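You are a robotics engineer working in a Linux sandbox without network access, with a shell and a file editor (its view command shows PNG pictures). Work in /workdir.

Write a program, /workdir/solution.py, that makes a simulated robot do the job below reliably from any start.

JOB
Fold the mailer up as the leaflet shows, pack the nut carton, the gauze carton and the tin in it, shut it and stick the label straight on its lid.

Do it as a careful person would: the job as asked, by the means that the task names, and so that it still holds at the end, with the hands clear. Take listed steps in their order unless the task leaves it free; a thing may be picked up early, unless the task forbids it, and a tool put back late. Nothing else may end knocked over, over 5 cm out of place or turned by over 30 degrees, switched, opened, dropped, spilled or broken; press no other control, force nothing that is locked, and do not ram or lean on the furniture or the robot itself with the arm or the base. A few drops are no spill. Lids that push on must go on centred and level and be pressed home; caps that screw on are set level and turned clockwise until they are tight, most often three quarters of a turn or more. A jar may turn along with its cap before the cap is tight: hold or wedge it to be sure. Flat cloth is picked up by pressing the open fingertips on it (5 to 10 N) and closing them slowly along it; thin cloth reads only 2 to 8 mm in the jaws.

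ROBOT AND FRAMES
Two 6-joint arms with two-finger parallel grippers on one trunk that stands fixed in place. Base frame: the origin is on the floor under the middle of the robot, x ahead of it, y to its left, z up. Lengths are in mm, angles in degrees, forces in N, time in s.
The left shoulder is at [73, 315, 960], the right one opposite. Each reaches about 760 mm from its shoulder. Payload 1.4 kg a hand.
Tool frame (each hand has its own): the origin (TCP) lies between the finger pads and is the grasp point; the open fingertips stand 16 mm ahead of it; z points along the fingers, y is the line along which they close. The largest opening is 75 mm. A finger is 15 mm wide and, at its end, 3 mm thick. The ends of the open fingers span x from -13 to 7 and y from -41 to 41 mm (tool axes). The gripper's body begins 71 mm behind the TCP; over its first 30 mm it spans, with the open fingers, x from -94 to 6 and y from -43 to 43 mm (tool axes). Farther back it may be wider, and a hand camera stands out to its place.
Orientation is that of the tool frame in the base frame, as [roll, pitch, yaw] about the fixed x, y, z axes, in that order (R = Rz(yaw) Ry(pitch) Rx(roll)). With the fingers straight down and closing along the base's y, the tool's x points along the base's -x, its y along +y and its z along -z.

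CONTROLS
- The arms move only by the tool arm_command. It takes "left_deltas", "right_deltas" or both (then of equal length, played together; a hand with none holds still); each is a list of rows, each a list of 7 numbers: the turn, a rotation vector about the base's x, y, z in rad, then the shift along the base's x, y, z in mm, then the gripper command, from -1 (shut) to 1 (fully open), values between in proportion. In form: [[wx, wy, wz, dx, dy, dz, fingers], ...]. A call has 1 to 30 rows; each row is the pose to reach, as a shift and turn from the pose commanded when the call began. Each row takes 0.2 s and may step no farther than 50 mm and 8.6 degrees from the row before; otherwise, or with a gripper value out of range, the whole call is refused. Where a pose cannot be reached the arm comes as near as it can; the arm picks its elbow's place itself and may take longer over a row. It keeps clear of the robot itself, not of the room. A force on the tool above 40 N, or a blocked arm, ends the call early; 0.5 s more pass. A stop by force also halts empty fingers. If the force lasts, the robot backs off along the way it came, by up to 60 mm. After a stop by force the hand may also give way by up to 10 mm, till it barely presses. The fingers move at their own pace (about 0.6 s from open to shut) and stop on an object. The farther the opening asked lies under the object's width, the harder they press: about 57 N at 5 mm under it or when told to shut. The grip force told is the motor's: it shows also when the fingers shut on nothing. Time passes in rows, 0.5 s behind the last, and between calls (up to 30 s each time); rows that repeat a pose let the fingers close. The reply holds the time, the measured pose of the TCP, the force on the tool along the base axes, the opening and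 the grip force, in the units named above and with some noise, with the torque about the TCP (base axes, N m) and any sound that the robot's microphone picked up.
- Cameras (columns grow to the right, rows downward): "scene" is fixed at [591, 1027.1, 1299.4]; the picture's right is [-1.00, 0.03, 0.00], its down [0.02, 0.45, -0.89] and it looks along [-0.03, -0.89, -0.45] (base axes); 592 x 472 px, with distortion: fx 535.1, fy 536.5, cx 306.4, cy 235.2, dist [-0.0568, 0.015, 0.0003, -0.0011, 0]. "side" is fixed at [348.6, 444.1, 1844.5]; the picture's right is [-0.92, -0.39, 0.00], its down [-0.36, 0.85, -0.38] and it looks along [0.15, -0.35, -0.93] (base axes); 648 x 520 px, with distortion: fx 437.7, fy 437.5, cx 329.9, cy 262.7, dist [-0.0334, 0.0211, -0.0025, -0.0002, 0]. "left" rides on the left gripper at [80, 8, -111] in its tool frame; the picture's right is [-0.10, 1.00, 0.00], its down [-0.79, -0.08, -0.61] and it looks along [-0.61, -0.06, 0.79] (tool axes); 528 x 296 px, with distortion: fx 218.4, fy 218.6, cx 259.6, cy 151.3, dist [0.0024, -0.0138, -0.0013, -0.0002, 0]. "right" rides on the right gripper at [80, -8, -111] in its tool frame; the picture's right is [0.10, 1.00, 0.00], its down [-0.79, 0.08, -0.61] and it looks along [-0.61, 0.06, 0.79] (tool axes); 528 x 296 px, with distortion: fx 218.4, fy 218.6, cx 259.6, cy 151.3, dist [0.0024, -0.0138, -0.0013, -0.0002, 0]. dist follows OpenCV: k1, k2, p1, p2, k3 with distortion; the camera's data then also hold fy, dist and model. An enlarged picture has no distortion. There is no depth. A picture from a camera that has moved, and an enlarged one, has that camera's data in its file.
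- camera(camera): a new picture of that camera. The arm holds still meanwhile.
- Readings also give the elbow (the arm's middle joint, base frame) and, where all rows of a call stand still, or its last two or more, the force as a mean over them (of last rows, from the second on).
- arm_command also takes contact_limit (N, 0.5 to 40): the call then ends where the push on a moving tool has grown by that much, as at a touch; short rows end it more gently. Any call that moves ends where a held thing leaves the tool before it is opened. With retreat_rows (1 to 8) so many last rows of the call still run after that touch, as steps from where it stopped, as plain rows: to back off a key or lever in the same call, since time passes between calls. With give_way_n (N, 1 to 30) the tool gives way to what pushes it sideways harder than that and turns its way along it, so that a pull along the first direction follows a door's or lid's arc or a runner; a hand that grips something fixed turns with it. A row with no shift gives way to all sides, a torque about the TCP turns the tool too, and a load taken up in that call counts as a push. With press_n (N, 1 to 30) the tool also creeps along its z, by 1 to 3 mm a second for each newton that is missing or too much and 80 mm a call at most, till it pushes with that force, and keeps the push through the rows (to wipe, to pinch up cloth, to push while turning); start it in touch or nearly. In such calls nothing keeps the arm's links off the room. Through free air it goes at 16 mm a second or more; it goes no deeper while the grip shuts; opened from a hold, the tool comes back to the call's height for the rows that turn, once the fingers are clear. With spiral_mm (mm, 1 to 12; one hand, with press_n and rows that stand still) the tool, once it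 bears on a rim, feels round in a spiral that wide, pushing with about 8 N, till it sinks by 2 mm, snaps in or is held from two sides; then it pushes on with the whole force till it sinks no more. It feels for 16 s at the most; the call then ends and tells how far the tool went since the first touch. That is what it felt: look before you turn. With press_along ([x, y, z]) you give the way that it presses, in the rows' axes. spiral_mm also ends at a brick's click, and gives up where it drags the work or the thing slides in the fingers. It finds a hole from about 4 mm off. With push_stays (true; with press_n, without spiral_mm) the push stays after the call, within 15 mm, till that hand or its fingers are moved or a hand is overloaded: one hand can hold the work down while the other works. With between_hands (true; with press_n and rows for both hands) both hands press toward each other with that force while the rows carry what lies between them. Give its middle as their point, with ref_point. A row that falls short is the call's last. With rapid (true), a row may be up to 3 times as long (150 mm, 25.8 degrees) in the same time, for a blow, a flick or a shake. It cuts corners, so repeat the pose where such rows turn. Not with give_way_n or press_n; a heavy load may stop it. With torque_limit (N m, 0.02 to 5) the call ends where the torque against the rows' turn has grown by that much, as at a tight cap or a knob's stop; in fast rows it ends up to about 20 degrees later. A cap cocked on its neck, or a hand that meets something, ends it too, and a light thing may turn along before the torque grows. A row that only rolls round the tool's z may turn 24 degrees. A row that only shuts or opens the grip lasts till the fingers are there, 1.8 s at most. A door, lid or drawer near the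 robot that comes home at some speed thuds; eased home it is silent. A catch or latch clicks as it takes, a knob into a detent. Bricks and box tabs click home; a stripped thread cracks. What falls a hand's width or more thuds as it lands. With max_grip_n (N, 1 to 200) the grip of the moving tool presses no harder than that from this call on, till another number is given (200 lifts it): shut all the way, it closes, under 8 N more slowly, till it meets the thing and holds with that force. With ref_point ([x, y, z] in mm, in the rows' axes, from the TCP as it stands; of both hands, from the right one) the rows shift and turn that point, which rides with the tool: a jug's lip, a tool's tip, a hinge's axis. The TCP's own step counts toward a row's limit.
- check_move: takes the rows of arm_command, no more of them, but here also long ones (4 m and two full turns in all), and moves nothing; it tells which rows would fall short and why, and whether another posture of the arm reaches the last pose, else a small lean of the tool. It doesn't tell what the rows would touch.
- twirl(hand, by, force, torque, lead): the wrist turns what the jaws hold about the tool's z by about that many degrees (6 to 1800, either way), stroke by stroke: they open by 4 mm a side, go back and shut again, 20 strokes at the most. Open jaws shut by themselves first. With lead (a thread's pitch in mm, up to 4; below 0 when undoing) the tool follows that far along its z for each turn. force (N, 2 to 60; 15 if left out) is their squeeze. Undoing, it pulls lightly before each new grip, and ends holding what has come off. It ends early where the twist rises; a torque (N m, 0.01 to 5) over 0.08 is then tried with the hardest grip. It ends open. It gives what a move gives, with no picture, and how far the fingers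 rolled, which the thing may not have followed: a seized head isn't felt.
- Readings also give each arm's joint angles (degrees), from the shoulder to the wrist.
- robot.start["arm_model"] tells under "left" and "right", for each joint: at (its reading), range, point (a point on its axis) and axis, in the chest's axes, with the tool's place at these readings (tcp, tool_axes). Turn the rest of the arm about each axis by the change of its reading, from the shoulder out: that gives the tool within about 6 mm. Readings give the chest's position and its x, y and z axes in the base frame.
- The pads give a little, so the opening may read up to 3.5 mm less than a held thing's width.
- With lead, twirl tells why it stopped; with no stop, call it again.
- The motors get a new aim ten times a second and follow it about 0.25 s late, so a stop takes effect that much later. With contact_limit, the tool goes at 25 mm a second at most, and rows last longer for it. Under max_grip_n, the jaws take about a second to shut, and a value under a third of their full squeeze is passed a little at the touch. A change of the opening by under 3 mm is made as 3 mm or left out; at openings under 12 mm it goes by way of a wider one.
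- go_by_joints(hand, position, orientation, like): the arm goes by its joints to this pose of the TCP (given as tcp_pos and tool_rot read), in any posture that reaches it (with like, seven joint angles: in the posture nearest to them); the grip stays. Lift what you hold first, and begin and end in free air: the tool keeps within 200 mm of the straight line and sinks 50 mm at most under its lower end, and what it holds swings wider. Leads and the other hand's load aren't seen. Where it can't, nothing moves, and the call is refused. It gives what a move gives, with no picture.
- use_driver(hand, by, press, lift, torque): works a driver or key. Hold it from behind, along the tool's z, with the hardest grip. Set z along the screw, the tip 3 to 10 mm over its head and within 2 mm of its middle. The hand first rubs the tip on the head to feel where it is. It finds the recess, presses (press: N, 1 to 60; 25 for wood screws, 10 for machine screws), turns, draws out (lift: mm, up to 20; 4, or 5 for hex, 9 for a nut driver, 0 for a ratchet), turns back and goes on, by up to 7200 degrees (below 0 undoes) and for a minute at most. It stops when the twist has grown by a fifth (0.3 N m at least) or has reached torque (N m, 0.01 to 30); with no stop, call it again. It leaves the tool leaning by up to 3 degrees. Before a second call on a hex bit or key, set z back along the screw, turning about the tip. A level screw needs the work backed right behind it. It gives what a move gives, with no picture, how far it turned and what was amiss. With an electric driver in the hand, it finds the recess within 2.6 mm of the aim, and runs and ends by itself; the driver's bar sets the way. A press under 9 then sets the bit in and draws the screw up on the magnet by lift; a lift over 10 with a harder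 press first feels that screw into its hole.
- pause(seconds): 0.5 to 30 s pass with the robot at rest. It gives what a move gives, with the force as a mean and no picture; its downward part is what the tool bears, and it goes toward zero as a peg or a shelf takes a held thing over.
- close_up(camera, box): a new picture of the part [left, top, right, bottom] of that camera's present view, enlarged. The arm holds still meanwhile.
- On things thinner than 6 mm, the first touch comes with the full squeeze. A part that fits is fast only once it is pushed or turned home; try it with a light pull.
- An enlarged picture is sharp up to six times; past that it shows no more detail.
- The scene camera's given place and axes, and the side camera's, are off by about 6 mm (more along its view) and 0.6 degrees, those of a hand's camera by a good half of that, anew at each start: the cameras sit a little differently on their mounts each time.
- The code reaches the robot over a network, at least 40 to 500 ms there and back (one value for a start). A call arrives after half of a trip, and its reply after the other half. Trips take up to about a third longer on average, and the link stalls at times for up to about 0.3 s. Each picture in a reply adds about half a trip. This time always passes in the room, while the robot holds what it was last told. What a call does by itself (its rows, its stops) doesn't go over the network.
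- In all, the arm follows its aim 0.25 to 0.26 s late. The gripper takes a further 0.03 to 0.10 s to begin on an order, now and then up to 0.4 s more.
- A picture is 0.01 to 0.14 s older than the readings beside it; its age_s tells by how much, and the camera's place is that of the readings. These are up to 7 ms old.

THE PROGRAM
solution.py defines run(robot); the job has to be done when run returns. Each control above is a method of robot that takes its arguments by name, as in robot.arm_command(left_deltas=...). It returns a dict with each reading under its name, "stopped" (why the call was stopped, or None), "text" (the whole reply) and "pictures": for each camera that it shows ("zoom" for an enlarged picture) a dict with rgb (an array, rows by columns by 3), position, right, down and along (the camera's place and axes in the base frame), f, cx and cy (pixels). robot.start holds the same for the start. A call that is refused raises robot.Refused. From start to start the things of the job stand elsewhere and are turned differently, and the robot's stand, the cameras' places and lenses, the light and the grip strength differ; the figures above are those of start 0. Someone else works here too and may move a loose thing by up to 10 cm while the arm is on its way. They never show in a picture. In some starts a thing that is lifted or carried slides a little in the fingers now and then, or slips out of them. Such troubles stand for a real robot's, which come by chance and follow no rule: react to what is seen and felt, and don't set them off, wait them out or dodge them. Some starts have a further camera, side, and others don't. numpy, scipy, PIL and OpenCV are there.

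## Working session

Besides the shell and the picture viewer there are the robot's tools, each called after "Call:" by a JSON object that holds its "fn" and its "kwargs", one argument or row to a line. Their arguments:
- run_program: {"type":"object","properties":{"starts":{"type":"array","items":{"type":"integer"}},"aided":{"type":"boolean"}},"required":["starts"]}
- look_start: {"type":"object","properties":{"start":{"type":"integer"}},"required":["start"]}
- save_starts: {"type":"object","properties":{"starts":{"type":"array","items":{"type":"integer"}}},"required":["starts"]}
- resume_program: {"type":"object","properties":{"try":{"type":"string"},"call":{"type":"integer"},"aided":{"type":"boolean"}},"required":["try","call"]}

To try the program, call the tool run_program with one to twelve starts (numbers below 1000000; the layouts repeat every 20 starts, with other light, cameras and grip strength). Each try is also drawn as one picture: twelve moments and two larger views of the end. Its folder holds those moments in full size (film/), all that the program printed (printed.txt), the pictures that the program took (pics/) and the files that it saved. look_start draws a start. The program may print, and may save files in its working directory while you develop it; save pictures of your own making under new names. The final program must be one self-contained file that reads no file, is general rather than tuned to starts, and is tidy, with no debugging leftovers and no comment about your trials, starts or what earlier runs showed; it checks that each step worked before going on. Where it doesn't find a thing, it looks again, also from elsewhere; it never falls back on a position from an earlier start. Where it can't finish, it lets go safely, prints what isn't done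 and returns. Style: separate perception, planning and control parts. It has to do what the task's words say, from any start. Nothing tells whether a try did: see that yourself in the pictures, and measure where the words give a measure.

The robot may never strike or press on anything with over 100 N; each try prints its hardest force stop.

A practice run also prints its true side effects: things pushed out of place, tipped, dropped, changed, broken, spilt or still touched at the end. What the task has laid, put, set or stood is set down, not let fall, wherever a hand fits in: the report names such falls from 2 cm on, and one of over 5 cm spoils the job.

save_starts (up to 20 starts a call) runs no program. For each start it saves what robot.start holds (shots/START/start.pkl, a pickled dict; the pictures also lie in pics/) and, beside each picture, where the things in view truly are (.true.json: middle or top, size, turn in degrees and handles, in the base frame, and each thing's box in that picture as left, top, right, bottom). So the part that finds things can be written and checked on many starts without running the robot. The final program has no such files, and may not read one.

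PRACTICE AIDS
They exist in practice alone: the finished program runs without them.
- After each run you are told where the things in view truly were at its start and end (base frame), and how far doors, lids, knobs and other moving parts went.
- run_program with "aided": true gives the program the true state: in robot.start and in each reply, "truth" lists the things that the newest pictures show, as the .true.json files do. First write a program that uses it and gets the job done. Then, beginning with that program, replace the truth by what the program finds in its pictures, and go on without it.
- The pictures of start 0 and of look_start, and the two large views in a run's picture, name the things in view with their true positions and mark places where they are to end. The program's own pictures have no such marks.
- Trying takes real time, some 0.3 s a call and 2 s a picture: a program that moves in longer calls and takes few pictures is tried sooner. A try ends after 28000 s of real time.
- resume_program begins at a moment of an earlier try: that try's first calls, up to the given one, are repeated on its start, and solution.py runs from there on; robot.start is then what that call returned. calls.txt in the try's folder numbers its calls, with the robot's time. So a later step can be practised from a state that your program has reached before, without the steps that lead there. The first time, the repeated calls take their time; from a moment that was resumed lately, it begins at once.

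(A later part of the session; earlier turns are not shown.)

```bash
cd /workdir && cat src/plan.py
```

```text
BEAM_FRONT, BEAM_TOP = 166.0, 862.0
HAND_MARGINS = vec(*[0, 2, 5, 7] * 2, 8, 8, 10, 8, 8)
DRAG_PRESS, PRY_GAP, GRIP_DEPTH = 4.0, 66.0, 20.0
ACROSS = {'L': -1, 'R': 1}
OTHER = {'left': 'right', 'right': 'left'}


class Failed(Exception):
    """A step could not be done."""


class Goal:
    """A true tool pose to pass through: the opening there, a force to push with, the folds expected by then and the
    panels that the fingers are meant to touch."""

    def __init__(self, pose, gap=None, push=(0, 0, 0), folds=None, touch=()):
        self.pose, self.gap, self.push, self.folds, self.touch = pose, gap, vec(*push), folds or {}, touch


def thinned(points, cell):
    return points[np.unique(np.round(points / cell).astype(int), axis=0, return_index=True)[1]]


def filled(solid, cell):
    """Points spread through a convex solid."""
    size = np.linalg.norm(np.ptp(solid, axis=0))
    shares = np.linspace(0, 1, int(size / cell) + 2)[:, None, None, None]
    return thinned((solid[:, None] * shares + solid[None] * (1 - shares)).reshape(-1, 3), cell)


class Shape:
    """Convex solids that move together."""

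    def __init__(self, solids, cell):
        planes = [np.unique(ConvexHull(s).equations.round(4), axis=0) for s in solids]
        self.solids, self.planes = solids, np.vstack(planes)
        self.first = np.cumsum([0] + [len(p) for p in planes[:-1]])
        self.points = thinned(np.vstack([filled(s, cell) for s in solids]), cell)
        self.low, self.high = self.points.min(0) - 50, self.points.max(0) + 50

    def distances(self, pose, cloud):
        """From each solid to the nearest point of the cloud, 50 mm at most."""
        local = apply(inverse(pose), cloud)
        local = local[((local > self.low) & (local < self.high)).all(1)]
        if not len(local):
            return np.full(len(self.first), 50.0)
        heights = self.planes[:, :3] @ local.T + self.planes[:, 3:]
        return np.minimum([part.max(0).min() for part in np.split(heights, self.first[1:])], 50)


@lru_cache(None)
def hand_shape(hand, gap):
    return Shape(hand_solids(hand, gap), 12)


FINGER_POINTS = np.vstack([filled(hand_solids('left', 0)[k], 1.5) for k in (0, 1, 4, 5)])
ARM_SHAPES = [(link, Shape([solid], 25)) for link, solid in ARM_SOLIDS]


def _panel_points():
    grid = np.mgrid[-240:241:8, -128:297:8].reshape(2, -1).T
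    points = {}
    for index, name in enumerate(PANELS):
        flat = np.vstack([grid[off_outline(name, grid) < 0], EDGE_POINT[EDGE_PANEL == index]])
        points[name] = np.column_stack([flat, np.full(len(flat), CARD / 2)])
    return points


PANEL_POINTS = _panel_points()


def foremost(R, direction, gap=0.0):
    """The point of the fingertips (tool frame) that leads when the tool, turned by R, goes this way."""
    corners = np.array([(x, k * (gap / 2 + y), 16) for x in (-3, 6) for y in (0, 2) for k in (-1, 1)])
    weights = np.exp(2 * corners @ (R.T @ unit(direction)))
    return weights @ corners / weights.sum()


def placed(R, point, part=TIP):
    """The tool pose that brings this part of the tool to a point."""
    return frame(R, point - R @ part)


def fan(R, leans=(0,), swings=(0,), twists=(0,), weights=(1, 1, 1)):
    """Orientations round R, each with a cost: leant about its x, swung about the closing line, twisted about the
    fingers; and each of them also half a turn round."""
    out = []
    for angles in product(leans, swings, twists):
        turned = R @ rot((1, 0, 0), angles[0]) @ rot((0, 1, 0), angles[1]) @ rot(UP, angles[2])
        cost = np.dot(weights, np.square(angles)) / 900
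        out += [(cost, turned), (cost, turned * (-1, -1, 1))]
    return out


def facing(z, y):
    """Tool orientation with the fingers along z, closing along y."""
    return aim(z, np.cross(y, z))


def elbow_room(shape, frames, arms):
    return min(shape.distances(frames[6], arms).min() - 20,
               *(part.distances(frames[link], arms)[0] - 15 for link, part in ARM_SHAPES[1:]))


class Planner:
    """Finds hand orientations and ways that are in reach and clear of everything."""

    def __init__(self, world):
        self.world, self.things = world, {}
        self.random = np.random.default_rng(0)

    def mailer_cloud(self, folds=None, panels=PANELS):
        frames = self.world.panels(**(folds or {}))
        cloud = np.vstack([np.zeros((0, 3))] + [apply(frames[name], PANEL_POINTS[name]) for name in panels])
        return cloud[cloud[:, 2] > TABLE + 4]

    def commanded(self, hand, q, push):
        """The joint angles that the robot is told, and checks for collisions with itself."""
        return q - self.world.x[self.world.at[hand]][:6] + (strain(hand, q, push) if push is not None and push.any() else 0)

    def arm_cloud(self, hand, pose, gap, push=None):
        points, q = hand_shape(hand, round(gap)).points, joints_for(hand, pose)
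        if q is None:
            return apply(pose, points)
        parts = []
        for frames in link_frames(hand, q), link_frames(hand, self.commanded(hand, q, push)):
            parts += [apply(frames[6], points)] + [apply(frames[link], shape.points) for link, shape in ARM_SHAPES]
        return thinned(np.vstack(parts), 12)

    def swept(self, hand, goals):
        return thinned(np.vstack([self.arm_cloud(hand, g.pose, g.gap, g.push) for g in goals]), 12)

    def room(self, folds=None, without=()):
        return np.vstack([self.mailer_cloud(folds, [p for p in PANELS if p not in without]), *self.things.values()])

    def joint_room(self, hand, q, push=None):
        """How many degrees the tightest joint has left while it pushes."""
        both = np.array([self.commanded(hand, q, None), self.commanded(hand, q, push)])
        return min((both - LIMITS[:, 0]).min(), (LIMITS[:, 1] - both).min(), both[:, 2].min() - 25) - 3

    def clearance(self, hand, q, gap, room, arms, tips=None):
        """What is left over the margins round the arm. Fingertips may touch unless they are given a margin."""
        frames, shape = link_frames(hand, q), hand_shape(hand, round(gap))
        heights = np.array([(solid @ frames[6][2, :3]).min() for solid in shape.solids]) + frames[6][2, 3] - TABLE - CARD
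        left = np.minimum(shape.distances(frames[6], room), heights)
        if tips is None:
            left[[0, 4]] = 50
        left = (left - np.maximum(HAND_MARGINS, tips or 0)).min()
        own = np.vstack([apply(frames[6], shape.points)] + [apply(frames[k], s.points) for k, s in ARM_SHAPES[1:]])
        left = min(left, np.maximum(own[:, 0] - BEAM_FRONT, own[:, 2] - BEAM_TOP).min() - 8)
        for link, part in ARM_SHAPES:
            left = min(left, part.distances(frames[link], room[::4] if link > 1 else own[:len(shape.points)])[0] - 15)
        return min(left, elbow_room(shape, frames, arms))

    def rate(self, hand, goals, arms, rooms, limit=np.inf):
        """What these goals cost for want of room; infinite if they are out of reach, collide or cost over the limit."""
        joints = [joints_for(hand, g.pose) for g in goals]
        if not goals or any(q is None or self.joint_room(hand, q) < 0 for q in joints):
            return np.inf
        slack = min(self.joint_room(hand, q, g.push) for q, g in zip(joints, goals))
        cost, tight = np.inf if slack < 0 else max(0, 1 - slack / 8) ** 2, 0.0
        for q, goal in sorted(zip(joints, goals), key=lambda _: self.random.random()):
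            if cost + tight >= limit:
                return np.inf
            key = (*goal.folds.items(), *goal.touch)
            if key not in rooms:
                rooms[key] = self.room(goal.folds, goal.touch), self.mailer_cloud(goal.folds, goal.touch)
            room, touched = rooms[key]
            touched = touched[(touched - goal.pose[:3, 3]) @ goal.pose[:3, 2] < -38]
            left = self.clearance(hand, q, goal.gap, np.vstack([room, touched]), arms)
            if goal.push.any():
                told = link_frames(hand, self.commanded(hand, q, goal.push))
                left = min(left, elbow_room(hand_shape(hand, round(goal.gap)), told, arms))
            tight = max(tight, np.inf if left < 0 else 2 * max(0, 1 - left / 8) ** 2)
        return cost + tight

    def choose(self, hand, options, path, arms=np.zeros((0, 3))):
        """Of options (cost, *arguments), the one whose path(*arguments) is cheapest, counting want of room. Returns its
        cost and its goals. A list of paths is gone through in turn, the options being orientations."""
        if isinstance(path, list):
            return self.chain(hand, options, path, arms)
        rooms, best = {}, (np.inf, None)
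        for cost, *arguments in sorted(options, key=lambda option: option[0]):
            if cost >= best[0]:
                break
            goals = path(*arguments)
            cost += self.rate(hand, goals, arms, rooms, best[0] - cost)
            if cost < best[0]:
                best = cost, goals
        if best[1] is None:
            raise Failed(f'no clear pose for the {hand} hand')
        return best

    def chain(self, hand, turns, stages, arms):
        """Best-first search for an orientation at each stage that differs little from the one before."""
        flat, order = np.array([R.ravel() for _, R in turns]), count()
        todo = sorted((cost, next(order), 0, i, [], False) for i, (cost, _) in enumerate(turns))
        rooms, rated, passed = {}, set(), 0
        while todo and passed < 1500:
            cost, _, stage, i, goals, known = heappop(todo)
            if known and stage == len(stages) - 1:
                return cost / len(stages) + 1, goals
            if known:
                passed += 1
                angles = np.degrees(np.arccos(np.clip((flat @ flat[i] - 1) / 2, -1, 1)))
                for k in np.flatnonzero(angles < 19):
                    heappush(todo, (cost + turns[k][0] + (angles[k] / 25) ** 2 - 1, next(order), stage + 1, k, goals, False))
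            elif (stage, i) not in rated:
                rated.add((stage, i))
                more = stages[stage](turns[i][1])
                cost += self.rate(hand, more, arms, rooms)
                if cost < np.inf:
                    heappush(todo, (cost, next(order), stage, i, goals + more, True))
        raise Failed(f'the {hand} hand gets no farther than stage {max(rated)[0]} of its stroke')

    def route(self, hand, start, end, gap, arms):
        """Joint angles along a clear way between two poses."""
        room, a, b = self.room(), joints_for(hand, start), joints_for(hand, end)
        if a is None or b is None:
            raise Failed(f'the {hand} hand cannot get there')
        ends = [(q, min(0.0, self.clearance(hand, q, gap, room, arms, 14) - 1)) for q in (a, b)]

        def steps(p, q):
            return np.linspace(p, q, int(np.abs((q - p) * (1, 1, 1, .6, .5, .3)).max() / 1.5) + 2)[1:]

        def clear(p, q):
            for s in self.random.permutation(steps(p, q)):
                allowed = min(0.0, *(short * (1 - np.abs(s - e).max() / 25) for e, short in ends))
                if self.clearance(hand, s, gap, room, arms, 14) < allowed:
                    return False
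            return True

        def beside(pose, spread):
            shift = self.random.uniform(0, spread) * UP - self.random.uniform(0, spread) * pose[:3, 2]
            turn = rot_of(self.random.normal(0, spread / 500, 3))
            q = joints_for(hand, frame(turn @ pose[:3, :3], pose[:3, 3] + shift + self.random.normal(0, spread / 3, 3)))
            return q if q is not None and self.joint_room(hand, q) > 0 else None

        trees, way = ([[a]], [[b]]), [a, b] if clear(a, b) else None
        for attempt in range(400):
            if way:
                break
            mine, theirs = trees[attempt % 2], trees[1 - attempt % 2]
            branch = mine[self.random.integers(len(mine))]
            q = beside(link_frames(hand, branch[-1])[6], self.random.uniform(30, 130))
            if q is not None and clear(branch[-1], q):
                mine.append(branch + [q])
                meet = min(theirs, key=lambda other: np.abs(other[-1] - q).sum())
                if clear(q, meet[-1]):
                    way = (mine[-1] + meet[::-1])[::-1 if attempt % 2 else 1]
        if not way:
            raise Failed(f'no clear way for the {hand} hand')
        for i in range(len(way) - 2, 0, -1):
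            if clear(way[i - 1], way[i + 1]):
                del way[i]
        return [s for p, q in zip(way, way[1:]) for s in steps(p, q)[::-2][::-1]]


def viewing(hand, target, bearing, dip, distance):
    """The hand's camera looks at a point, from about this far, along about this bearing and dip."""
    def path(turn, steeper, farther, off):
        along = rot(UP, bearing + turn) @ rot((0, 1, 0), dip + steeper)[:, 0]
        right = unit(np.cross(UP, along))
        axes = rot(right, off - 16) @ np.column_stack([right, np.cross(along, right), along])
        return [Goal(frame(axes, target - along * (distance + farther)) @ inverse(MOUNTS[hand]), 0)]
    changes = product(range(-40, 41, 10), range(-18, 19, 6), (-50, 0, 50), (-6, 0, 6))
    return [(np.square(np.divide(c, (25, 15, 70, 15))).sum(), *c) for c in changes], path


def dragging(hand, places, table_edge):
    """The shut fingertips bear on the flat blank, to the hand's side of its middle, and go with it through places."""
    spots = np.vstack([p[off_outline(name, p) < -18] for name, p in PANEL_POINTS.items()])
    tracks = np.array([apply(place, spots) for place in places])
    middle = tracks.mean((0, 1))
    wanted = (min(middle[0], 420), middle[1] + 100 * SIDE[hand], middle[2])
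    track = tracks[:, np.argmin(np.linalg.norm(tracks - wanted, axis=2).mean(0) +
                                1000 * (tracks[..., 0].min(0) < table_edge + 35))] + CARD / 2 * UP
    ways = np.diff(track, axis=0)
    ways /= np.linalg.norm(ways, axis=1)[:, None] + 2

    def path(R):
        part = foremost(R, -UP)
        goals = [Goal(placed(R, track[0] + up * UP, part), 0) for up in (35, 6, -1)]
        goals += [Goal(placed(R, p, part), 0, DRAG_PRESS * (0.5 * way - UP)) for p, way in zip(track, [0 * UP, *ways])]
        return goals + [Goal(placed(R, track[-1] + 35 * UP, part), 0)]
    ahead = unit((track.mean(0) - BASE[hand]) * (1, 1, 0))
    return fan(aim(0.3 * ahead - UP, -ahead), (-10, 0, 10), range(-24, 25, 8), weights=(2, 2, 0)), path


def edge_track(world, creases, panel, edge, inward, angles):
    """For each angle of these creases: the folds, where a point of the panel's edge is, and the way into the panel."""
    for angle in angles:
        folds = dict.fromkeys(creases, angle)
        F = world.panels(**folds)[panel]
        yield folds, apply(F, (*edge, 0)), F[:3, :3] @ unit((*inward, 0))


def rear_pad(R, ahead, gap, depth):
    """A point on the pad that faces ahead, this far from the finger's end."""
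    return vec(foremost(R, -UP, gap)[0], np.sign(-R[:, 1] @ ahead) * gap / 2, TIP[2] - depth)


def prying(world, creases, panel, edge, inward, force, angle):
    """One finger's pad lies flush on the cut edge of a flat panel, carries it up by friction and sets it down again."""
    angles = angle * vec(0, .2, .5, .75, 1)
    arc = list(edge_track(world, creases, panel, edge, inward, angles))
    _, start, ahead = arc[0]

    def path(R):
        pad = rear_pad(R, ahead, PRY_GAP, 0.5)
        goals = [Goal(placed(R, start - back * ahead + up * UP, pad), PRY_GAP) for back, up in ((12, 45), (9, 10), (7, 0))]
        goals += [Goal(placed(rot(np.cross(UP, ahead), 0.6 * a) @ R, p, pad), PRY_GAP, force * way - 4 * UP * (a == 0), folds)
                  for a, (folds, p, way) in zip(angles, arc)]
        return goals
    return fan(facing(0.1 * ahead - UP, ahead), swings=range(-32, 33, 8), weights=(0, 3, 0)), path


def taking(world, creases, panel, edge, inward, force, angle):
    """One finger reaches under a slightly raised edge and lifts it until the panel lies between the open fingers."""
    now = world.folds[creases[0]]
    shares = np.linspace(0, 1, 7)
    arc = list(edge_track(world, creases, panel, edge, inward, now + shares * (angle - now)))
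    start, ahead = arc[0][1], unit(arc[0][2] * (1, 1, 0))
    face = np.cross(arc[-1][2], np.cross(UP, ahead))
    under = np.clip(start[2] - TABLE, 3, GRIP_DEPTH)

    def path(R):
        pad = rear_pad(R, ahead, PRY_GAP, under)
        goals = [Goal(placed(R, start - back * ahead + up * UP, pad), PRY_GAP) for back, up in ((20, 50), (12, 10), (9, 0))]
        end = facing(R[:, 2] - (R[:, 2] @ face) * face, np.sign(R[:, 1] @ face) * face)
        for s, (folds, p, way) in zip(shares, arc):
            pad[2] = TIP[2] - under - (GRIP_DEPTH - under) * max(0, 2 * s - 1)
            push = force * min(1, 2 - 2 * s) * unit(way + ahead)
            goals.append(Goal(placed(blend(frame(R), frame(end), s)[:3, :3], p, pad), PRY_GAP, push, folds))
        return goals + [Goal(placed(end, p + CARD / 2 * face, pad * (1, 0, 1)), CARD, folds=folds)]
    return fan(facing(0.33 * ahead - UP, ahead), (-4, 0, 4), range(-32, 33, 8), weights=(9, 3, 0)), path


def carrying(world, pose, panel, states):
    """The poses of a tool that grips a panel while the mailer goes through these states, from the first on."""
    frames = [world.panels(**folds)[panel] for folds in states]
    return [F @ inverse(frames[0]) @ pose for F in frames]


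def behind(F, panel, edge, inward, depth, R, finger=0):
    """The tool pose in which the shut fingers (or the one on this side), reaching this far past an edge, just touch the
    panel's outer face; None if they stand too steeply to it."""
    slant = np.arcsin(max(0, -F[:3, 2] @ R[:, 2]))
    for share in (1, .75, .5) if slant < np.radians(48) else ():
        pose = placed(R, apply(F, (*(edge + share * depth * np.cos(slant) * unit(inward)), 0)), foremost(R, F[:3, 2]))
        local = apply(inverse(F) @ pose, FINGER_POINTS[FINGER_POINTS[:, 1] * finger >= 0])
        pose[:3, 3] -= local[off_outline(panel, local) <= 0, 2].max(initial=0) * F[:3, 2]
        if above_table(pose) is pose:
            return pose


def above_table(pose):
    short = TABLE + 2.5 - apply(pose, foremost(pose[:3, :3], -UP))[2]
    return frame(p=short * UP) @ pose if short > 0 else pose


def leaving(goal, F, inward, depth, room):
    """Two goals that take the fingers off a panel's outer face and out from behind it."""
    away = unit(-F[:3, 2] - 2 * max(F[2, 2], 0) * F[:3, :2] @ unit(inward))
    near = above_table(frame(p=room * away) @ goal.pose)
    return [Goal(pose, 0, folds=goal.folds) for pose in (near, frame(p=8 * away - (depth + 25) * near[:3, 2]) @ near)]


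def sweeping(world, crease, panel, edge, inward, depth, angle, moment, turns, standoff=lambda angle: 50):
    """The shut fingers push on a panel's outer face, take it round its crease and ease it back. The standoff tells how
    far their tips may be from the panel when it is their flank that bears on its edge."""
    now = world.folds[crease]
    lever = (edge + depth * unit(inward) - PANELS[crease][1]) @ PANELS[crease][2]
    arc = [(a, min(1, (a - now) / 35)) for a in np.linspace(now, angle, int((angle - now) / 15) + 2)]
    arc += [(a, 0) for a in np.linspace(angle, max(now, 0.6 * angle), 4)[1:]]
    arc = [(a, share * moment / lever, world.panels(tilt=0, **{crease: a})[panel]) for a, share in arc]

    def stage(i, R):
        a, force, F = arc[i]
        goal = Goal(behind(F, panel, edge, inward, depth, R), 0, force * F[:3, 2], {'tilt': 0, crease: a}, (panel,))
        if goal.pose is None or -F[:3, 2] @ R[:, 2] > 0.65:
            return []
        if -apply(inverse(F) @ goal.pose, foremost(R, F[:3, 2]))[2] > standoff(a):
            return []
        if i == len(arc) - 1:
            return [goal] + leaving(goal, F, inward, depth, 10 + lever / 8)
        return [goal] if i else leaving(goal, F, inward, depth, 10)[::-1] + [goal]
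    return turns, [partial(stage, i) for i in range(len(arc))]


def tipping(world, tag, angle):
    """The shut fingers push on the tuck flap's far side edge and tip the mailer over the crease of an outer wall."""
    k, frames = ACROSS[tag], world.panels()
    pivot, axis = crease_line(frames, 'outer' + tag)

    def stage(a, force, backs, R):
        F = about(pivot, axis, -a) @ frames['tuck']
        way, through = k * F[:3, 0], -F[:3, 2] @ R[:, 2]
        pose = placed(R, apply(F, (-k * 71.9, 252, 0)), foremost(R, way) - 22 * UP)
        local = apply(inverse(F) @ pose, FINGER_POINTS)
        sunk = (71.9 + k * local[np.abs(local[:, 2] - CARD / 2) < 2, 0]).max(initial=0)
        return [Goal(frame(p=-(sunk + back) * way) @ pose, 0, force * way, {'roll': k * a, 'outer' + tag: a}, ('tuck',))
                for back in backs if through > 0.75]
    angles = np.linspace(0, angle, 4)
    stages = [partial(stage, 0, 0, (45, 12, 0))] + [partial(stage, a, 1.5, (0,)) for a in angles[1:]]
    stages += [partial(stage, a, 0, (0,)) for a in angles[-2:0:-1]] + [partial(stage, 0, 0, (0, 45))]
    G = world.ground[:3, :3]
    return fan(facing(G @ (0, 1, -.35), G[:, 0]), range(-24, 25, 8), range(-24, 25, 12), range(-84, 85, 14), (1, .3, .05)), stages


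def rolling(world, tag):
    """One finger raises a side flap and rolls its inner wall over and down; then both pinch the double wall."""
    k, now, G = ACROSS[tag], world.folds['outer' + tag], world.ground
    panel, edge, inward = 'inner' + tag, (k * 233, 0), (-k, 0)
    totals = np.r_[np.linspace(now, 90, int((90 - now) / 13) + 2), np.arange(105, 256, 15)]

    def stage(total, R):
        folds = {name + tag: np.clip(total - 90 * i, 0, 90) for i, name in enumerate(('outer', 'top', 'inner'))}
        F, across = world.panels(**folds)[panel], k * G[:3, 0] @ R[:, 1]
        pose = behind(F, panel, edge, inward, 25, R, -np.sign(across))
        if pose is None or (total > 200 and abs(across) < 0.99):
            return []
        gap = np.clip(99 - k * apply(inverse(G) @ pose, TIP)[0], 0, 75) if total > 100 else 0
        force = np.interp(total, (now, 45, 90, 120, 150), (0, 1, 1, 3.5, 2))
        goal = Goal(pose @ frame(p=(0, np.sign(across) * gap / 2, 0)), gap, force * F[:3, 2], folds, tuple(folds))
        if total == totals[-1]:
            middle = frame(p=(k * 84.8 - apply(inverse(G), pose[:3, 3])[0]) * G[:3, 0]) @ pose
            folds = dict.fromkeys(folds, 90)
            return [goal] + [Goal(middle @ frame(p=-back * UP), opening, folds=folds, touch=goal.touch)
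                             for back, opening in ((0, 14), (0, 30), (85, 30))]
        return [goal] if total > now else leaving(goal, F, inward, 25, 20)[::-1] + [goal]
    turns = fan(facing(G[:3, :3] @ (0, .45, -1), G[:3, 0]), range(-45, 46, 9), range(-24, 25, 6), (0,), (.2, .5, 0))
    return turns, [partial(stage, total) for total in totals]


def holding(world, hand, spots, force, states):
    """The shut fingertips press a flat panel on the table, at one of these spots (cost, x, y), while the mailer goes
    through these states."""
    inward, rocked = world.ground[:3, 0] * SIDE[hand], world.panels()['base']
    turns = fan(facing(0.3 * inward - UP, world.ground[:3, 1]), range(-45, 46, 15), range(-36, 37, 12), (-45, 0, 45, 90),
                (.5, .5, .01))

    def path(R, spot):
        p, part = apply(world.ground, (*spot, CARD)), foremost(R, -UP)
        above = p + max(0, apply(rocked, (*spot, 0))[2] - TABLE) * UP
        goals = [Goal(placed(R, above - 30 * R[:, 2], part), 0), Goal(placed(R, above + 6 * UP, part), 0),
                 Goal(placed(R, p - UP, part), 0, folds=states[0])]
        return goals + [Goal(placed(R, p, part), 0, -force * UP, folds) for folds in states]
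    return [(cost + more + max(0, R[:, 0] @ inward), R, spot) for cost, R in turns for more, *spot in spots], path
```

```bash
cd /workdir && cat src/job.py src/dev.py; cat exp_back.py exp_start.py
```

```text
BENDING = 0.7


def crease_length(crease):
    _, point, out, outline, _ = PANELS[crease]
    o = np.array(outline) - point
    return np.ptp(o[np.abs(o @ out) < 0.01] @ (out[1], -out[0]))


class Job:
    def __init__(self, rig):
        self.rig, self.world = rig, rig.world
        self.planner = Planner(self.world)

    def other_arm(self, hand):
        other = OTHER[hand]
        return self.planner.arm_cloud(other, self.rig.tool(other), self.rig.gap[other], self.rig.push[other])

    def travel(self, hand, goal):
        rig = self.rig
        rig.regain(hand)
        way = self.planner.route(hand, rig.goal[hand], goal.pose, max(goal.gap, rig.gap[hand]), self.other_arm(hand))
        if not rig.move({hand: [Goal(link_frames(hand, q)[6], goal.gap) for q in way]}, speed=45, turn=8):
            raise Failed(f'the {hand} hand was stopped on its way')

    def lookout(self, hand):
        target = self.world.ground[:3, 3] + (10, 0, 70)
        return self.planner.choose(hand, *viewing(hand, target, -60 * SIDE[hand], 40, 400))[1][0]

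    def park(self, hand):
        self.travel(hand, Goal(link_frames(hand, (0, 8, 100, 45, 90, 0))[6], 0))

    def look(self):
        for hand in HANDS:
            self.travel(hand, self.lookout(hand))
        self.see([self.rig.picture(hand) for hand in HANDS])

    def see(self, views):
        return self.world.observe(views)

    def drag(self, places):
        rig = self.rig
        paths = {hand: self.planner.choose(hand, *dragging(hand, places, self.table_edge))[1] for hand in HANDS}
        for hand in HANDS:
            self.travel(hand, paths[hand][0])
        rig.move({hand: path[1:4] for hand, path in paths.items()}, speed=5)
        rig.say('down')
        rig.move({hand: path[4:-1] for hand, path in paths.items()}, speed=10)
        rig.say('dragged')
        rig.move({hand: [Goal(rig.tool(hand)), path[-1]] for hand, path in paths.items()}, speed=10)
        self.world.may_have_slid(10, 5, places[-1])

    def pair(self, hand, options, path, spots, force):
        """Plan a stroke, and a hold for the other hand that keeps clear of it."""
        other, planner = OTHER[hand], self.planner
        away = self.world.ground[:3, 0] * SIDE[other] - UP
        spot = apply(self.world.ground, (*spots[0][1:], CARD))
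        kept_free, plans = planner.arm_cloud(other, placed(aim(away, -UP), spot), 0), []
        for extent in (40, 90, 1000):
            try:
                cost, work = planner.choose(hand, options, path, kept_free[np.linalg.norm(kept_free - spot, axis=1) < extent])
                more, hold = planner.choose(other, *holding(self.world, other, spots, force, [g.folds for g in work[::2]]),
                                            planner.swept(hand, work))
            except Failed:
                continue
            plans.append((cost + more, work, hold[:4]))
            if more < 1.5:
                break
        if not plans:
            raise Failed('no room for both hands')
        return min(plans, key=lambda plan: plan[0])[1:]

    def hold(self, hand, hold):
        self.travel(hand, hold[0])
        self.rig.move({hand: hold[1:]}, speed=5)

    def let_go(self, hand, hold):
        self.rig.move({hand: hold[-2::-1]}, speed=10)

    def pry(self, hand, creases, panel, edge, inward, force, angle, spots):
        rig, other = self.rig, OTHER[hand]
        work, hold = self.pair(hand, *prying(self.world, creases, panel, edge, inward, force, angle), spots, 20)
        self.hold(other, hold)
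        self.travel(hand, work[0])
        for _ in range(4):
            rig.move({hand: work[1:2]}, speed=10)
            rig.move({hand: work[2:4]}, speed=2)
            rig.move({hand: work[4:]}, speed=3)
            rig.wait(8)
            self.trace('pry', hand)
            if not rig.met_nothing(hand):
                rig.move({hand: [work[5], Goal(frame(p=-2.5 * work[5].push) @ work[5].pose), work[0]]}, speed=8)
                break
            rig.move({hand: [Goal(frame(p=30 * UP) @ rig.goal[hand]), work[0]]}, speed=12)
        self.let_go(other, hold)

    def take(self, hand, creases, panel, edge, inward, force, angle, spots):
        rig, other = self.rig, OTHER[hand]
        work, hold = self.pair(hand, *taking(self.world, creases, panel, edge, inward, force, angle), spots, 20)
        self.hold(other, hold)
        self.travel(hand, work[0])
        rig.move({hand: work[1:2]}, speed=10)
        for stage in work[2:4], work[4:6], work[6:8], work[8:-1]:
            rig.move({hand: stage}, speed=4)
            self.trace('take', hand)
        rig.move({hand: [work[-1], Goal(work[-1].pose, 0)]}, speed=4, dwell=3, max_grip_n=40)
        self.trace(f'grip {rig.opening(hand)}', hand)
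        for crease in creases:
            self.world.expect(crease, angle)
        return hold

    def sweep(self, hand, crease, panel, edge, inward, depth, angle, options, spots, *more):
        rig, other = self.rig, OTHER[hand]
        options, path = sweeping(self.world, crease, panel, edge, inward, depth, angle, BENDING * crease_length(crease), options, *more)
        work, hold = self.pair(hand, options, path, spots, 20)
        top = max(range(len(work)), key=lambda i: work[i].folds.get(crease, -90))
        self.hold(other, hold)
        self.world.expect('tilt', 0)
        self.travel(hand, work[0])
        for i in range(1, top + 1, 5):
            rig.move({hand: work[i:min(i + 5, top + 1)]}, speed=6)
            self.trace('sweep', hand)
        rig.wait(10)
        rig.move({hand: work[top + 1:]}, speed=10)
        self.let_go(other, hold)
        self.world.expect(crease, 0.585 * angle, 10)

    def ear(self, hand, name):
        k, m, G = ACROSS[name[-1]], 1 if name.startswith('back') else -1, self.world.ground[:3, :3]
        turns = fan(facing(G @ (-.45 * k, .35, -1), G[:, 1]), range(-36, 37, 12), range(-36, 37, 12), range(-84, 85, 14), (.3, .3, .02))
        self.sweep(hand, name, name, (118 * k, 113 * m), (0, -m), 40, 158, turns, [(0, -20 * k, 0), (.3, -50 * k, 0)],
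                   lambda a: np.interp(a, (30, 110), (9, 2) if m > 0 else (2, 6)))

    def tip(self, hand, tag, angle):
        rig, other = self.rig, OTHER[hand]
        work, hold = self.pair(hand, *tipping(self.world, tag, angle), [(0, 124 * ACROSS[tag], 0)], 20)
        self.hold(other, hold)
        self.travel(hand, work[0])
        rig.move({hand: work[1:6]}, speed=6)
        rig.wait(8)
        self.trace('tip', hand)
        rig.move({hand: work[6:7]}, speed=8)
        self.let_go(other, hold)
        rig.move({hand: work[7:]}, speed=8)
        self.world.expect('outer' + tag, 0.45 * angle, 8)

    def roll(self, hand, tag):
        rig, other, k = self.rig, OTHER[hand], ACROSS[tag]
        work, hold = self.pair(hand, *rolling(self.world, tag), [(0, -35 * k, 0), (.3, -55 * k, 0)], 20)
        self.hold(other, hold)
        self.travel(hand, work[0])
        for i in range(1, len(work) - 2, 2):
            rig.move({hand: work[i:min(i + 2, len(work) - 2)]}, speed=5)
            self.trace('roll', hand)
        rig.move({hand: [Goal(work[-3].pose, 0)]}, dwell=8, max_grip_n=40)
        self.trace(f'pinch {rig.opening(hand)}', hand)
        rig.move({hand: work[-2:-1]}, dwell=3)
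        rig.move({hand: work[-1:]}, speed=10)
        self.let_go(other, hold)
        for name in work[-1].folds:
            self.world.expect(name, 90, 3)


# ---- development helpers (not in the final program)
import pickle, base64, zlib, time
np.set_printoptions(suppress=True, precision=1, linewidth=200)
SHORT={'front wall':'front','back wall':'back','lid':'lid','tuck flap':'tuck'}
for _s,_t in (('left','L'),('right','R')):
    for _a,_b in (('front ear','front_ear'),('back ear','back_ear'),('outer wall','outer'),('wall top','top'),('inner wall','inner'),('lid wing','wing')): SHORT[_s+' '+_a]=_b+_t
def abbr(n): return n.replace('front_ear','fe').replace('back_ear','be').replace('outer','o').replace('inner','i').replace('wing','w').replace('top','t').replace('front','F').replace('back','B')
class DevRig(Rig):
    known={};shots=[];truth={};fresh={};log=[];ncall=0
    def after_call(s):
        for l in s.reply['text'].split('\n'):
            if l and not l.startswith(('left_','right_','time','chest')) and 'allow a turn' not in l: print('   !',l.replace('approached as far as the arm can','')[:130]);DevRig.ncall+=1;assert s.ncall<6,'too many warnings'
        s.note(s.reply)
        with open('log.pkl','ab') as f: pickle.dump({h:(s.joints(h),joints_for(h,s.aimed[h]),s.heading[h],s.force(h),s.reply[h+'_torque'],s.push[h]) for h in HANDS if h not in s.adrift},f)
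    def note(s,r):
        DevRig.fresh={}
        for t in r.get('truth',[]):
            s.truth[t['name']]=t
            if 'now' in t: DevRig.fresh[SHORT[t['name'][7:]]]=DevRig.known[SHORT[t['name'][7:]]]=t['now']
    def say(s,tag,hands=HANDS):
        Mi=inverse(s.world.ground);t=f"{tag:8s}"
        for h in hands:
            part=foremost(s.goal[h][:3,:3],-UP,s.gap[h]);p=apply(Mi@s.tool(h),part);c=apply(Mi@s.goal[h],part)
            t+=f" {h[0]}{p} e{c-p} F{(Mi[:3,:3]@s.force(h)).round()}"
        m=s.truth.get('mailer')
        if m: t+=f" M{apply(Mi,m['centre']).round()} {wrap(m['yaw']-s.world.x[5]):.0f} {m['tilt']} "+' '.join(f'{abbr(n)}={a:.0f}' for n,a in s.fresh.items() if abs(a)>1.5)
        print(' '.join(t.split()).replace('[ ','['))
    def keep(s,v,overlay=False,tag=''):
        im=v.rgb.copy()
        if overlay:
            _,px,_,_,seen=s.world.edges_in(v,s.world.panels())
            for p in px[seen]: cv2.circle(im,(int(round(p[0])),int(round(p[1]))),1,(255,0,0),-1)
        k=min(400/im.shape[1],300/im.shape[0]);im=cv2.resize(im,None,fx=k,fy=k,interpolation=cv2.INTER_AREA)
        o=np.zeros((300,400,3),np.uint8);o[:im.shape[0],:im.shape[1]]=im[:300,:400];cv2.putText(o,f'{len(s.shots)} {tag}',(3,14),0,.5,(255,255,0));s.shots.append(o)
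        ims=s.shots[(len(s.shots)-1)//16*16:];ims=ims+[o*0]*(-len(ims)%4)
        cv2.imwrite(f'mont{(len(s.shots)-1)//16}.jpg',np.vstack([np.hstack(ims[i:i+4]) for i in range(0,len(ims),4)])[...,::-1])
    def snap(s,cam='scene',at=(0,0,60),w=200,tag=''):
        if cam in HANDS: v=s.picture(cam)
        else:
            c=apply(s.world.ground,at);R=s.cameras[cam].pose[:3,:3]
            v=s.picture(cam,[c+w*(R[:,0]+.75*R[:,1])*k for k in (-1,1)])
        s.keep(v,tag=tag);s.record([v],tag);return v
    def record(s,views,tag):
        d=dict(tag=tag,x=s.world.x.copy(),cov=s.world.cov.astype(float),fresh=dict(s.fresh),mailer=s.truth.get('mailer'),mounts=MOUNTS,
          views=[dict(camera=v.camera,post={h:(p.q,p.heading,p.gap) for h,p in v.postures.items()},pic=dict(rgb=cv2.imencode('.png',v.rgb)[1],right=v.given[:3,0],down=v.given[:3,1],along=v.given[:3,2],position=v.given[:3,3],f=v.f[0],fy=v.f[1],cx=v.centre[0],cy=v.centre[1],dist=v.dist)) for v in views])
        with open('views.pkl','ab') as f: pickle.dump(d,f)
    def checkpoint(s,name,extra=None):
        s.reply=s.robot.pause(seconds=0.5);s.note(s.reply)
        d={k:getattr(s,k) for k in s.__dict__ if k not in ('robot','world','reply','cameras')}
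        cams={n:dict(rgb=v.rgb.shape,right=v.given[:3,0],down=v.given[:3,1],along=v.given[:3,2],position=v.given[:3,3],f=v.f[0],fy=v.f[1],cx=v.centre[0],cy=v.centre[1],dist=v.dist) for n,v in s.cameras.items()}
        pickle.dump(dict(rig=d,world=s.world.__dict__,cams=cams,mounts=MOUNTS,extra=extra),open(f'ck_{name}_{s.reply["time_s"]}.pkl','wb'))
def restore(robot,blob):
    d=pickle.loads(zlib.decompress(base64.b64decode(blob)))
    w=World();w.__dict__.update(d['world']);MOUNTS.update(d['mounts'])
    r=DevRig.__new__(DevRig);r.__dict__.update(d['rig']);r.robot=robot;r.world=w;r.reply=robot.start;r.note(robot.start)
    r.cameras={n:View(dict(c,rgb=np.zeros(c['rgb'],np.uint8)),n,r.postures()) for n,c in d['cams'].items()}
    r.extra=d['extra'];r.__dict__.setdefault('adrift',set())
    return w,r
def at(w,p,R,tip=TIP): return w.ground@frame(R,np.asarray(p,float)-R@tip)
class DevJob(Job):
    off=vec(4,0)
    def trace(s,tag,hand): s.rig.say(tag,[hand])
    def pair(s,hand,*a):
        t=time.time();work,hold=Job.pair(s,hand,*a);G=inverse(s.world.ground)
        A,B,C=G@work[2].pose,G@hold[-1].pose,G@work[-6].pose
        print(f'plan {time.time()-t:.0f}s work z',A[:3,2],'x',A[:3,0],'->',C[:3,2],C[:3,0],'hold',apply(B,TIP).round(),'z',B[:3,2],'x',B[:3,0]);return work,hold
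    def see(s,views):
        r,w=s.rig,s.world;m=r.truth['mailer'];stale=''.join(' ?'+abbr(k) for k in CREASES if k not in r.fresh)
        DevRig.fresh=got={k:r.known.get(k,w.folds[k]) for k in CREASES}
        r.record(views,'look');r.say('look'+stale,[])
        d=54.1*(1-np.cos(np.radians(m['tilt'])))*rot(UP,m['yaw'])[:2,1]
        w.x[[0,1,5]]=*(m['centre'][:2]+s.off-d),m['yaw'];w.may_have_slid(1,1)
        for k,v in dict(got,tilt=m['tilt']).items(): w.expect(k,v,1)
        w.observe(views);print('   saw',w.x[[0,1,5]],' '.join(f'{abbr(n)}={a:.0f}' for n,a in w.folds.items() if abs(a)>1.5))
        r.keep(views[0],True)
_choose=Planner.choose
def _why(s,hand,options,path,arms=np.zeros((0,3)),**k):
    try: return _choose(s,hand,options,path,arms,**k)
    except Failed as e:
        if isinstance(path,list):
            print('  ',e,len(path));k=int(str(e).split()[-4])
            for st in path[max(0,k-1):k+1]:
                A=inverse(s.world.ground)@_why(s,hand,options,st,arms)[1][0].pose;print('   alone z',A[:3,2],'x',A[:3,0],apply(A,TIP))
            raise
        rows=[];E=np.zeros((0,3));rooms={}
        for o in [options[i] for i in s.random.permutation(len(options))[:400]]:
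            row=[]
            for g in path(*o[1:]):
                q=joints_for(hand,g.pose);key=str((g.folds,g.touch))
                if key not in rooms: rooms[key]=s.room(g.folds,g.touch)
                row.append([-99,0,0,0] if q is None else [s.joint_room(hand,q,g.push),s.clearance(hand,q,g.gap,E,E),s.clearance(hand,q,g.gap,rooms[key],E),s.clearance(hand,q,g.gap,E,arms)])
            if not row: continue
            row=np.array(row);rows.append((np.minimum(row.min(0),0)[[0,2,3]].sum(),row,path(*o[1:])))
        for sc,row,gs in sorted(rows,key=lambda r:-r[0])[:2]:
            g=gs[row[:,0].argmin()];A=inverse(s.world.ground)@g.pose
            print('  why',hand,'z',A[:3,2],'x',A[:3,0],'[joint,self,room,arms]',row.min(0).round(),'at',row.argmin(0),'of',len(row),'q',joints_for(hand,g.pose))
        raise
Planner.choose=_why

def guarded(f):
    def g(robot):
        import traceback
        try: f(robot)
        except Exception as e: print('EXC',repr(e),[(t.name,t.lineno) for t in traceback.extract_tb(e.__traceback__)][1:])
    return g
def load(f):
    o=[];f=open(f,'rb')
    while 1:
        try:o.append(pickle.load(f))
        except EOFError: return o
def reload(d):
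    MOUNTS.update(d['mounts']);w=World();w.x,w.cov=d['x'].copy(),d['cov'].copy()
    vs=[View(dict(v['pic'],rgb=cv2.imdecode(v['pic']['rgb'],1)),v['camera'],{h:Posture(h,*p) for h,p in v['post'].items()}) for v in d['views']]
    for v in vs: v.pose=w.camera_pose(v);v.mask=w.robot_mask(v)
    return w,vs
def sheet(ims,name='/tmp/m.jpg',cols=3,size=(528,296)):
    ims=[cv2.resize(i,size,interpolation=cv2.INTER_AREA) for i in ims];ims+=[ims[0]*0]*(-len(ims)%cols)
    cv2.imwrite(name,np.vstack([np.hstack(ims[i:i+cols]) for i in range(0,len(ims),cols)])[...,::-1])
def setup(robot):
    w,r=restore(robot,CK);j=DevJob(r);j.table_edge=245
    j.planner.things['feeder']=apply(flat_frame(522,-309,-72),filled(_block(-60,60,-85,60,0,76),12));return w,r,j
@guarded
def run(robot):
    w,r,j=setup(robot);G=w.ground[:3,:3]
    W=r.wait
    def wait(t): W(t);r.snap(at=(0,0,90))
    r.wait=wait
    j.sweep('left','back','tuck',(-71.9,255),(1,0),32,148,fan(facing(G@(1,.3,-.4),G[:,1]),range(-36,37,12),range(-36,37,12),range(-84,85,14),(.3,.3,.03)),[(0,150,0),(.3,195,0)])
    del r.wait
    j.look();r.snap(at=(0,0,90));r.checkpoint('back')
def setup(robot):
    w,r=restore(robot,CK);j=DevJob(r);j.table_edge=245
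    j.planner.things['feeder']=apply(flat_frame(522,-309,-72),filled(_block(-60,60,-85,60,0,76),12));return w,r,j
@guarded
def run(robot):
    w,r,j=setup(robot)
    A=62;hand,other='left','right';S=[(0,5,85),(.3,25,85),(.6,45,85)];E=(('tilt','back'),'front',(-40,-123.9),(.08,1))
    j.pry(hand,*E,8,33,S);j.look();r.checkpoint('pried')
    hold=j.take(hand,*E,5,A,S);r.wait(6);P=r.goal[hand];j.let_go(other,hold);j.park(other);r.snap()
    states=[dict(tilt=a,back=max(a,30),front=A-a) for a in np.linspace(A,0,4)]
    for Q,s in list(zip(carrying(w,P,'front',states),states))[1:]:
        r.move({hand:[Goal(Q,0,-3*UP)]},speed=5);j.trace('set',hand)
    r.wait(6);r.snap()
    g=lambda a: apply(w.panels(tilt=0,front=a)['front'],(0,-112,1.5))
    Q=frame(p=g(30)-g(A))@Q
    r.move({hand:[Goal(Q,28)]},speed=3);j.trace('open',hand)
    r.move({hand:[Goal(Q,40),Goal(frame(p=-50*Q[:3,2])@Q,40)]},speed=8);j.trace('out',hand)
    w.expect('tilt',0);w.expect('back',30);w.expect('front',30)
    j.look();r.snap();r.checkpoint('started')
```

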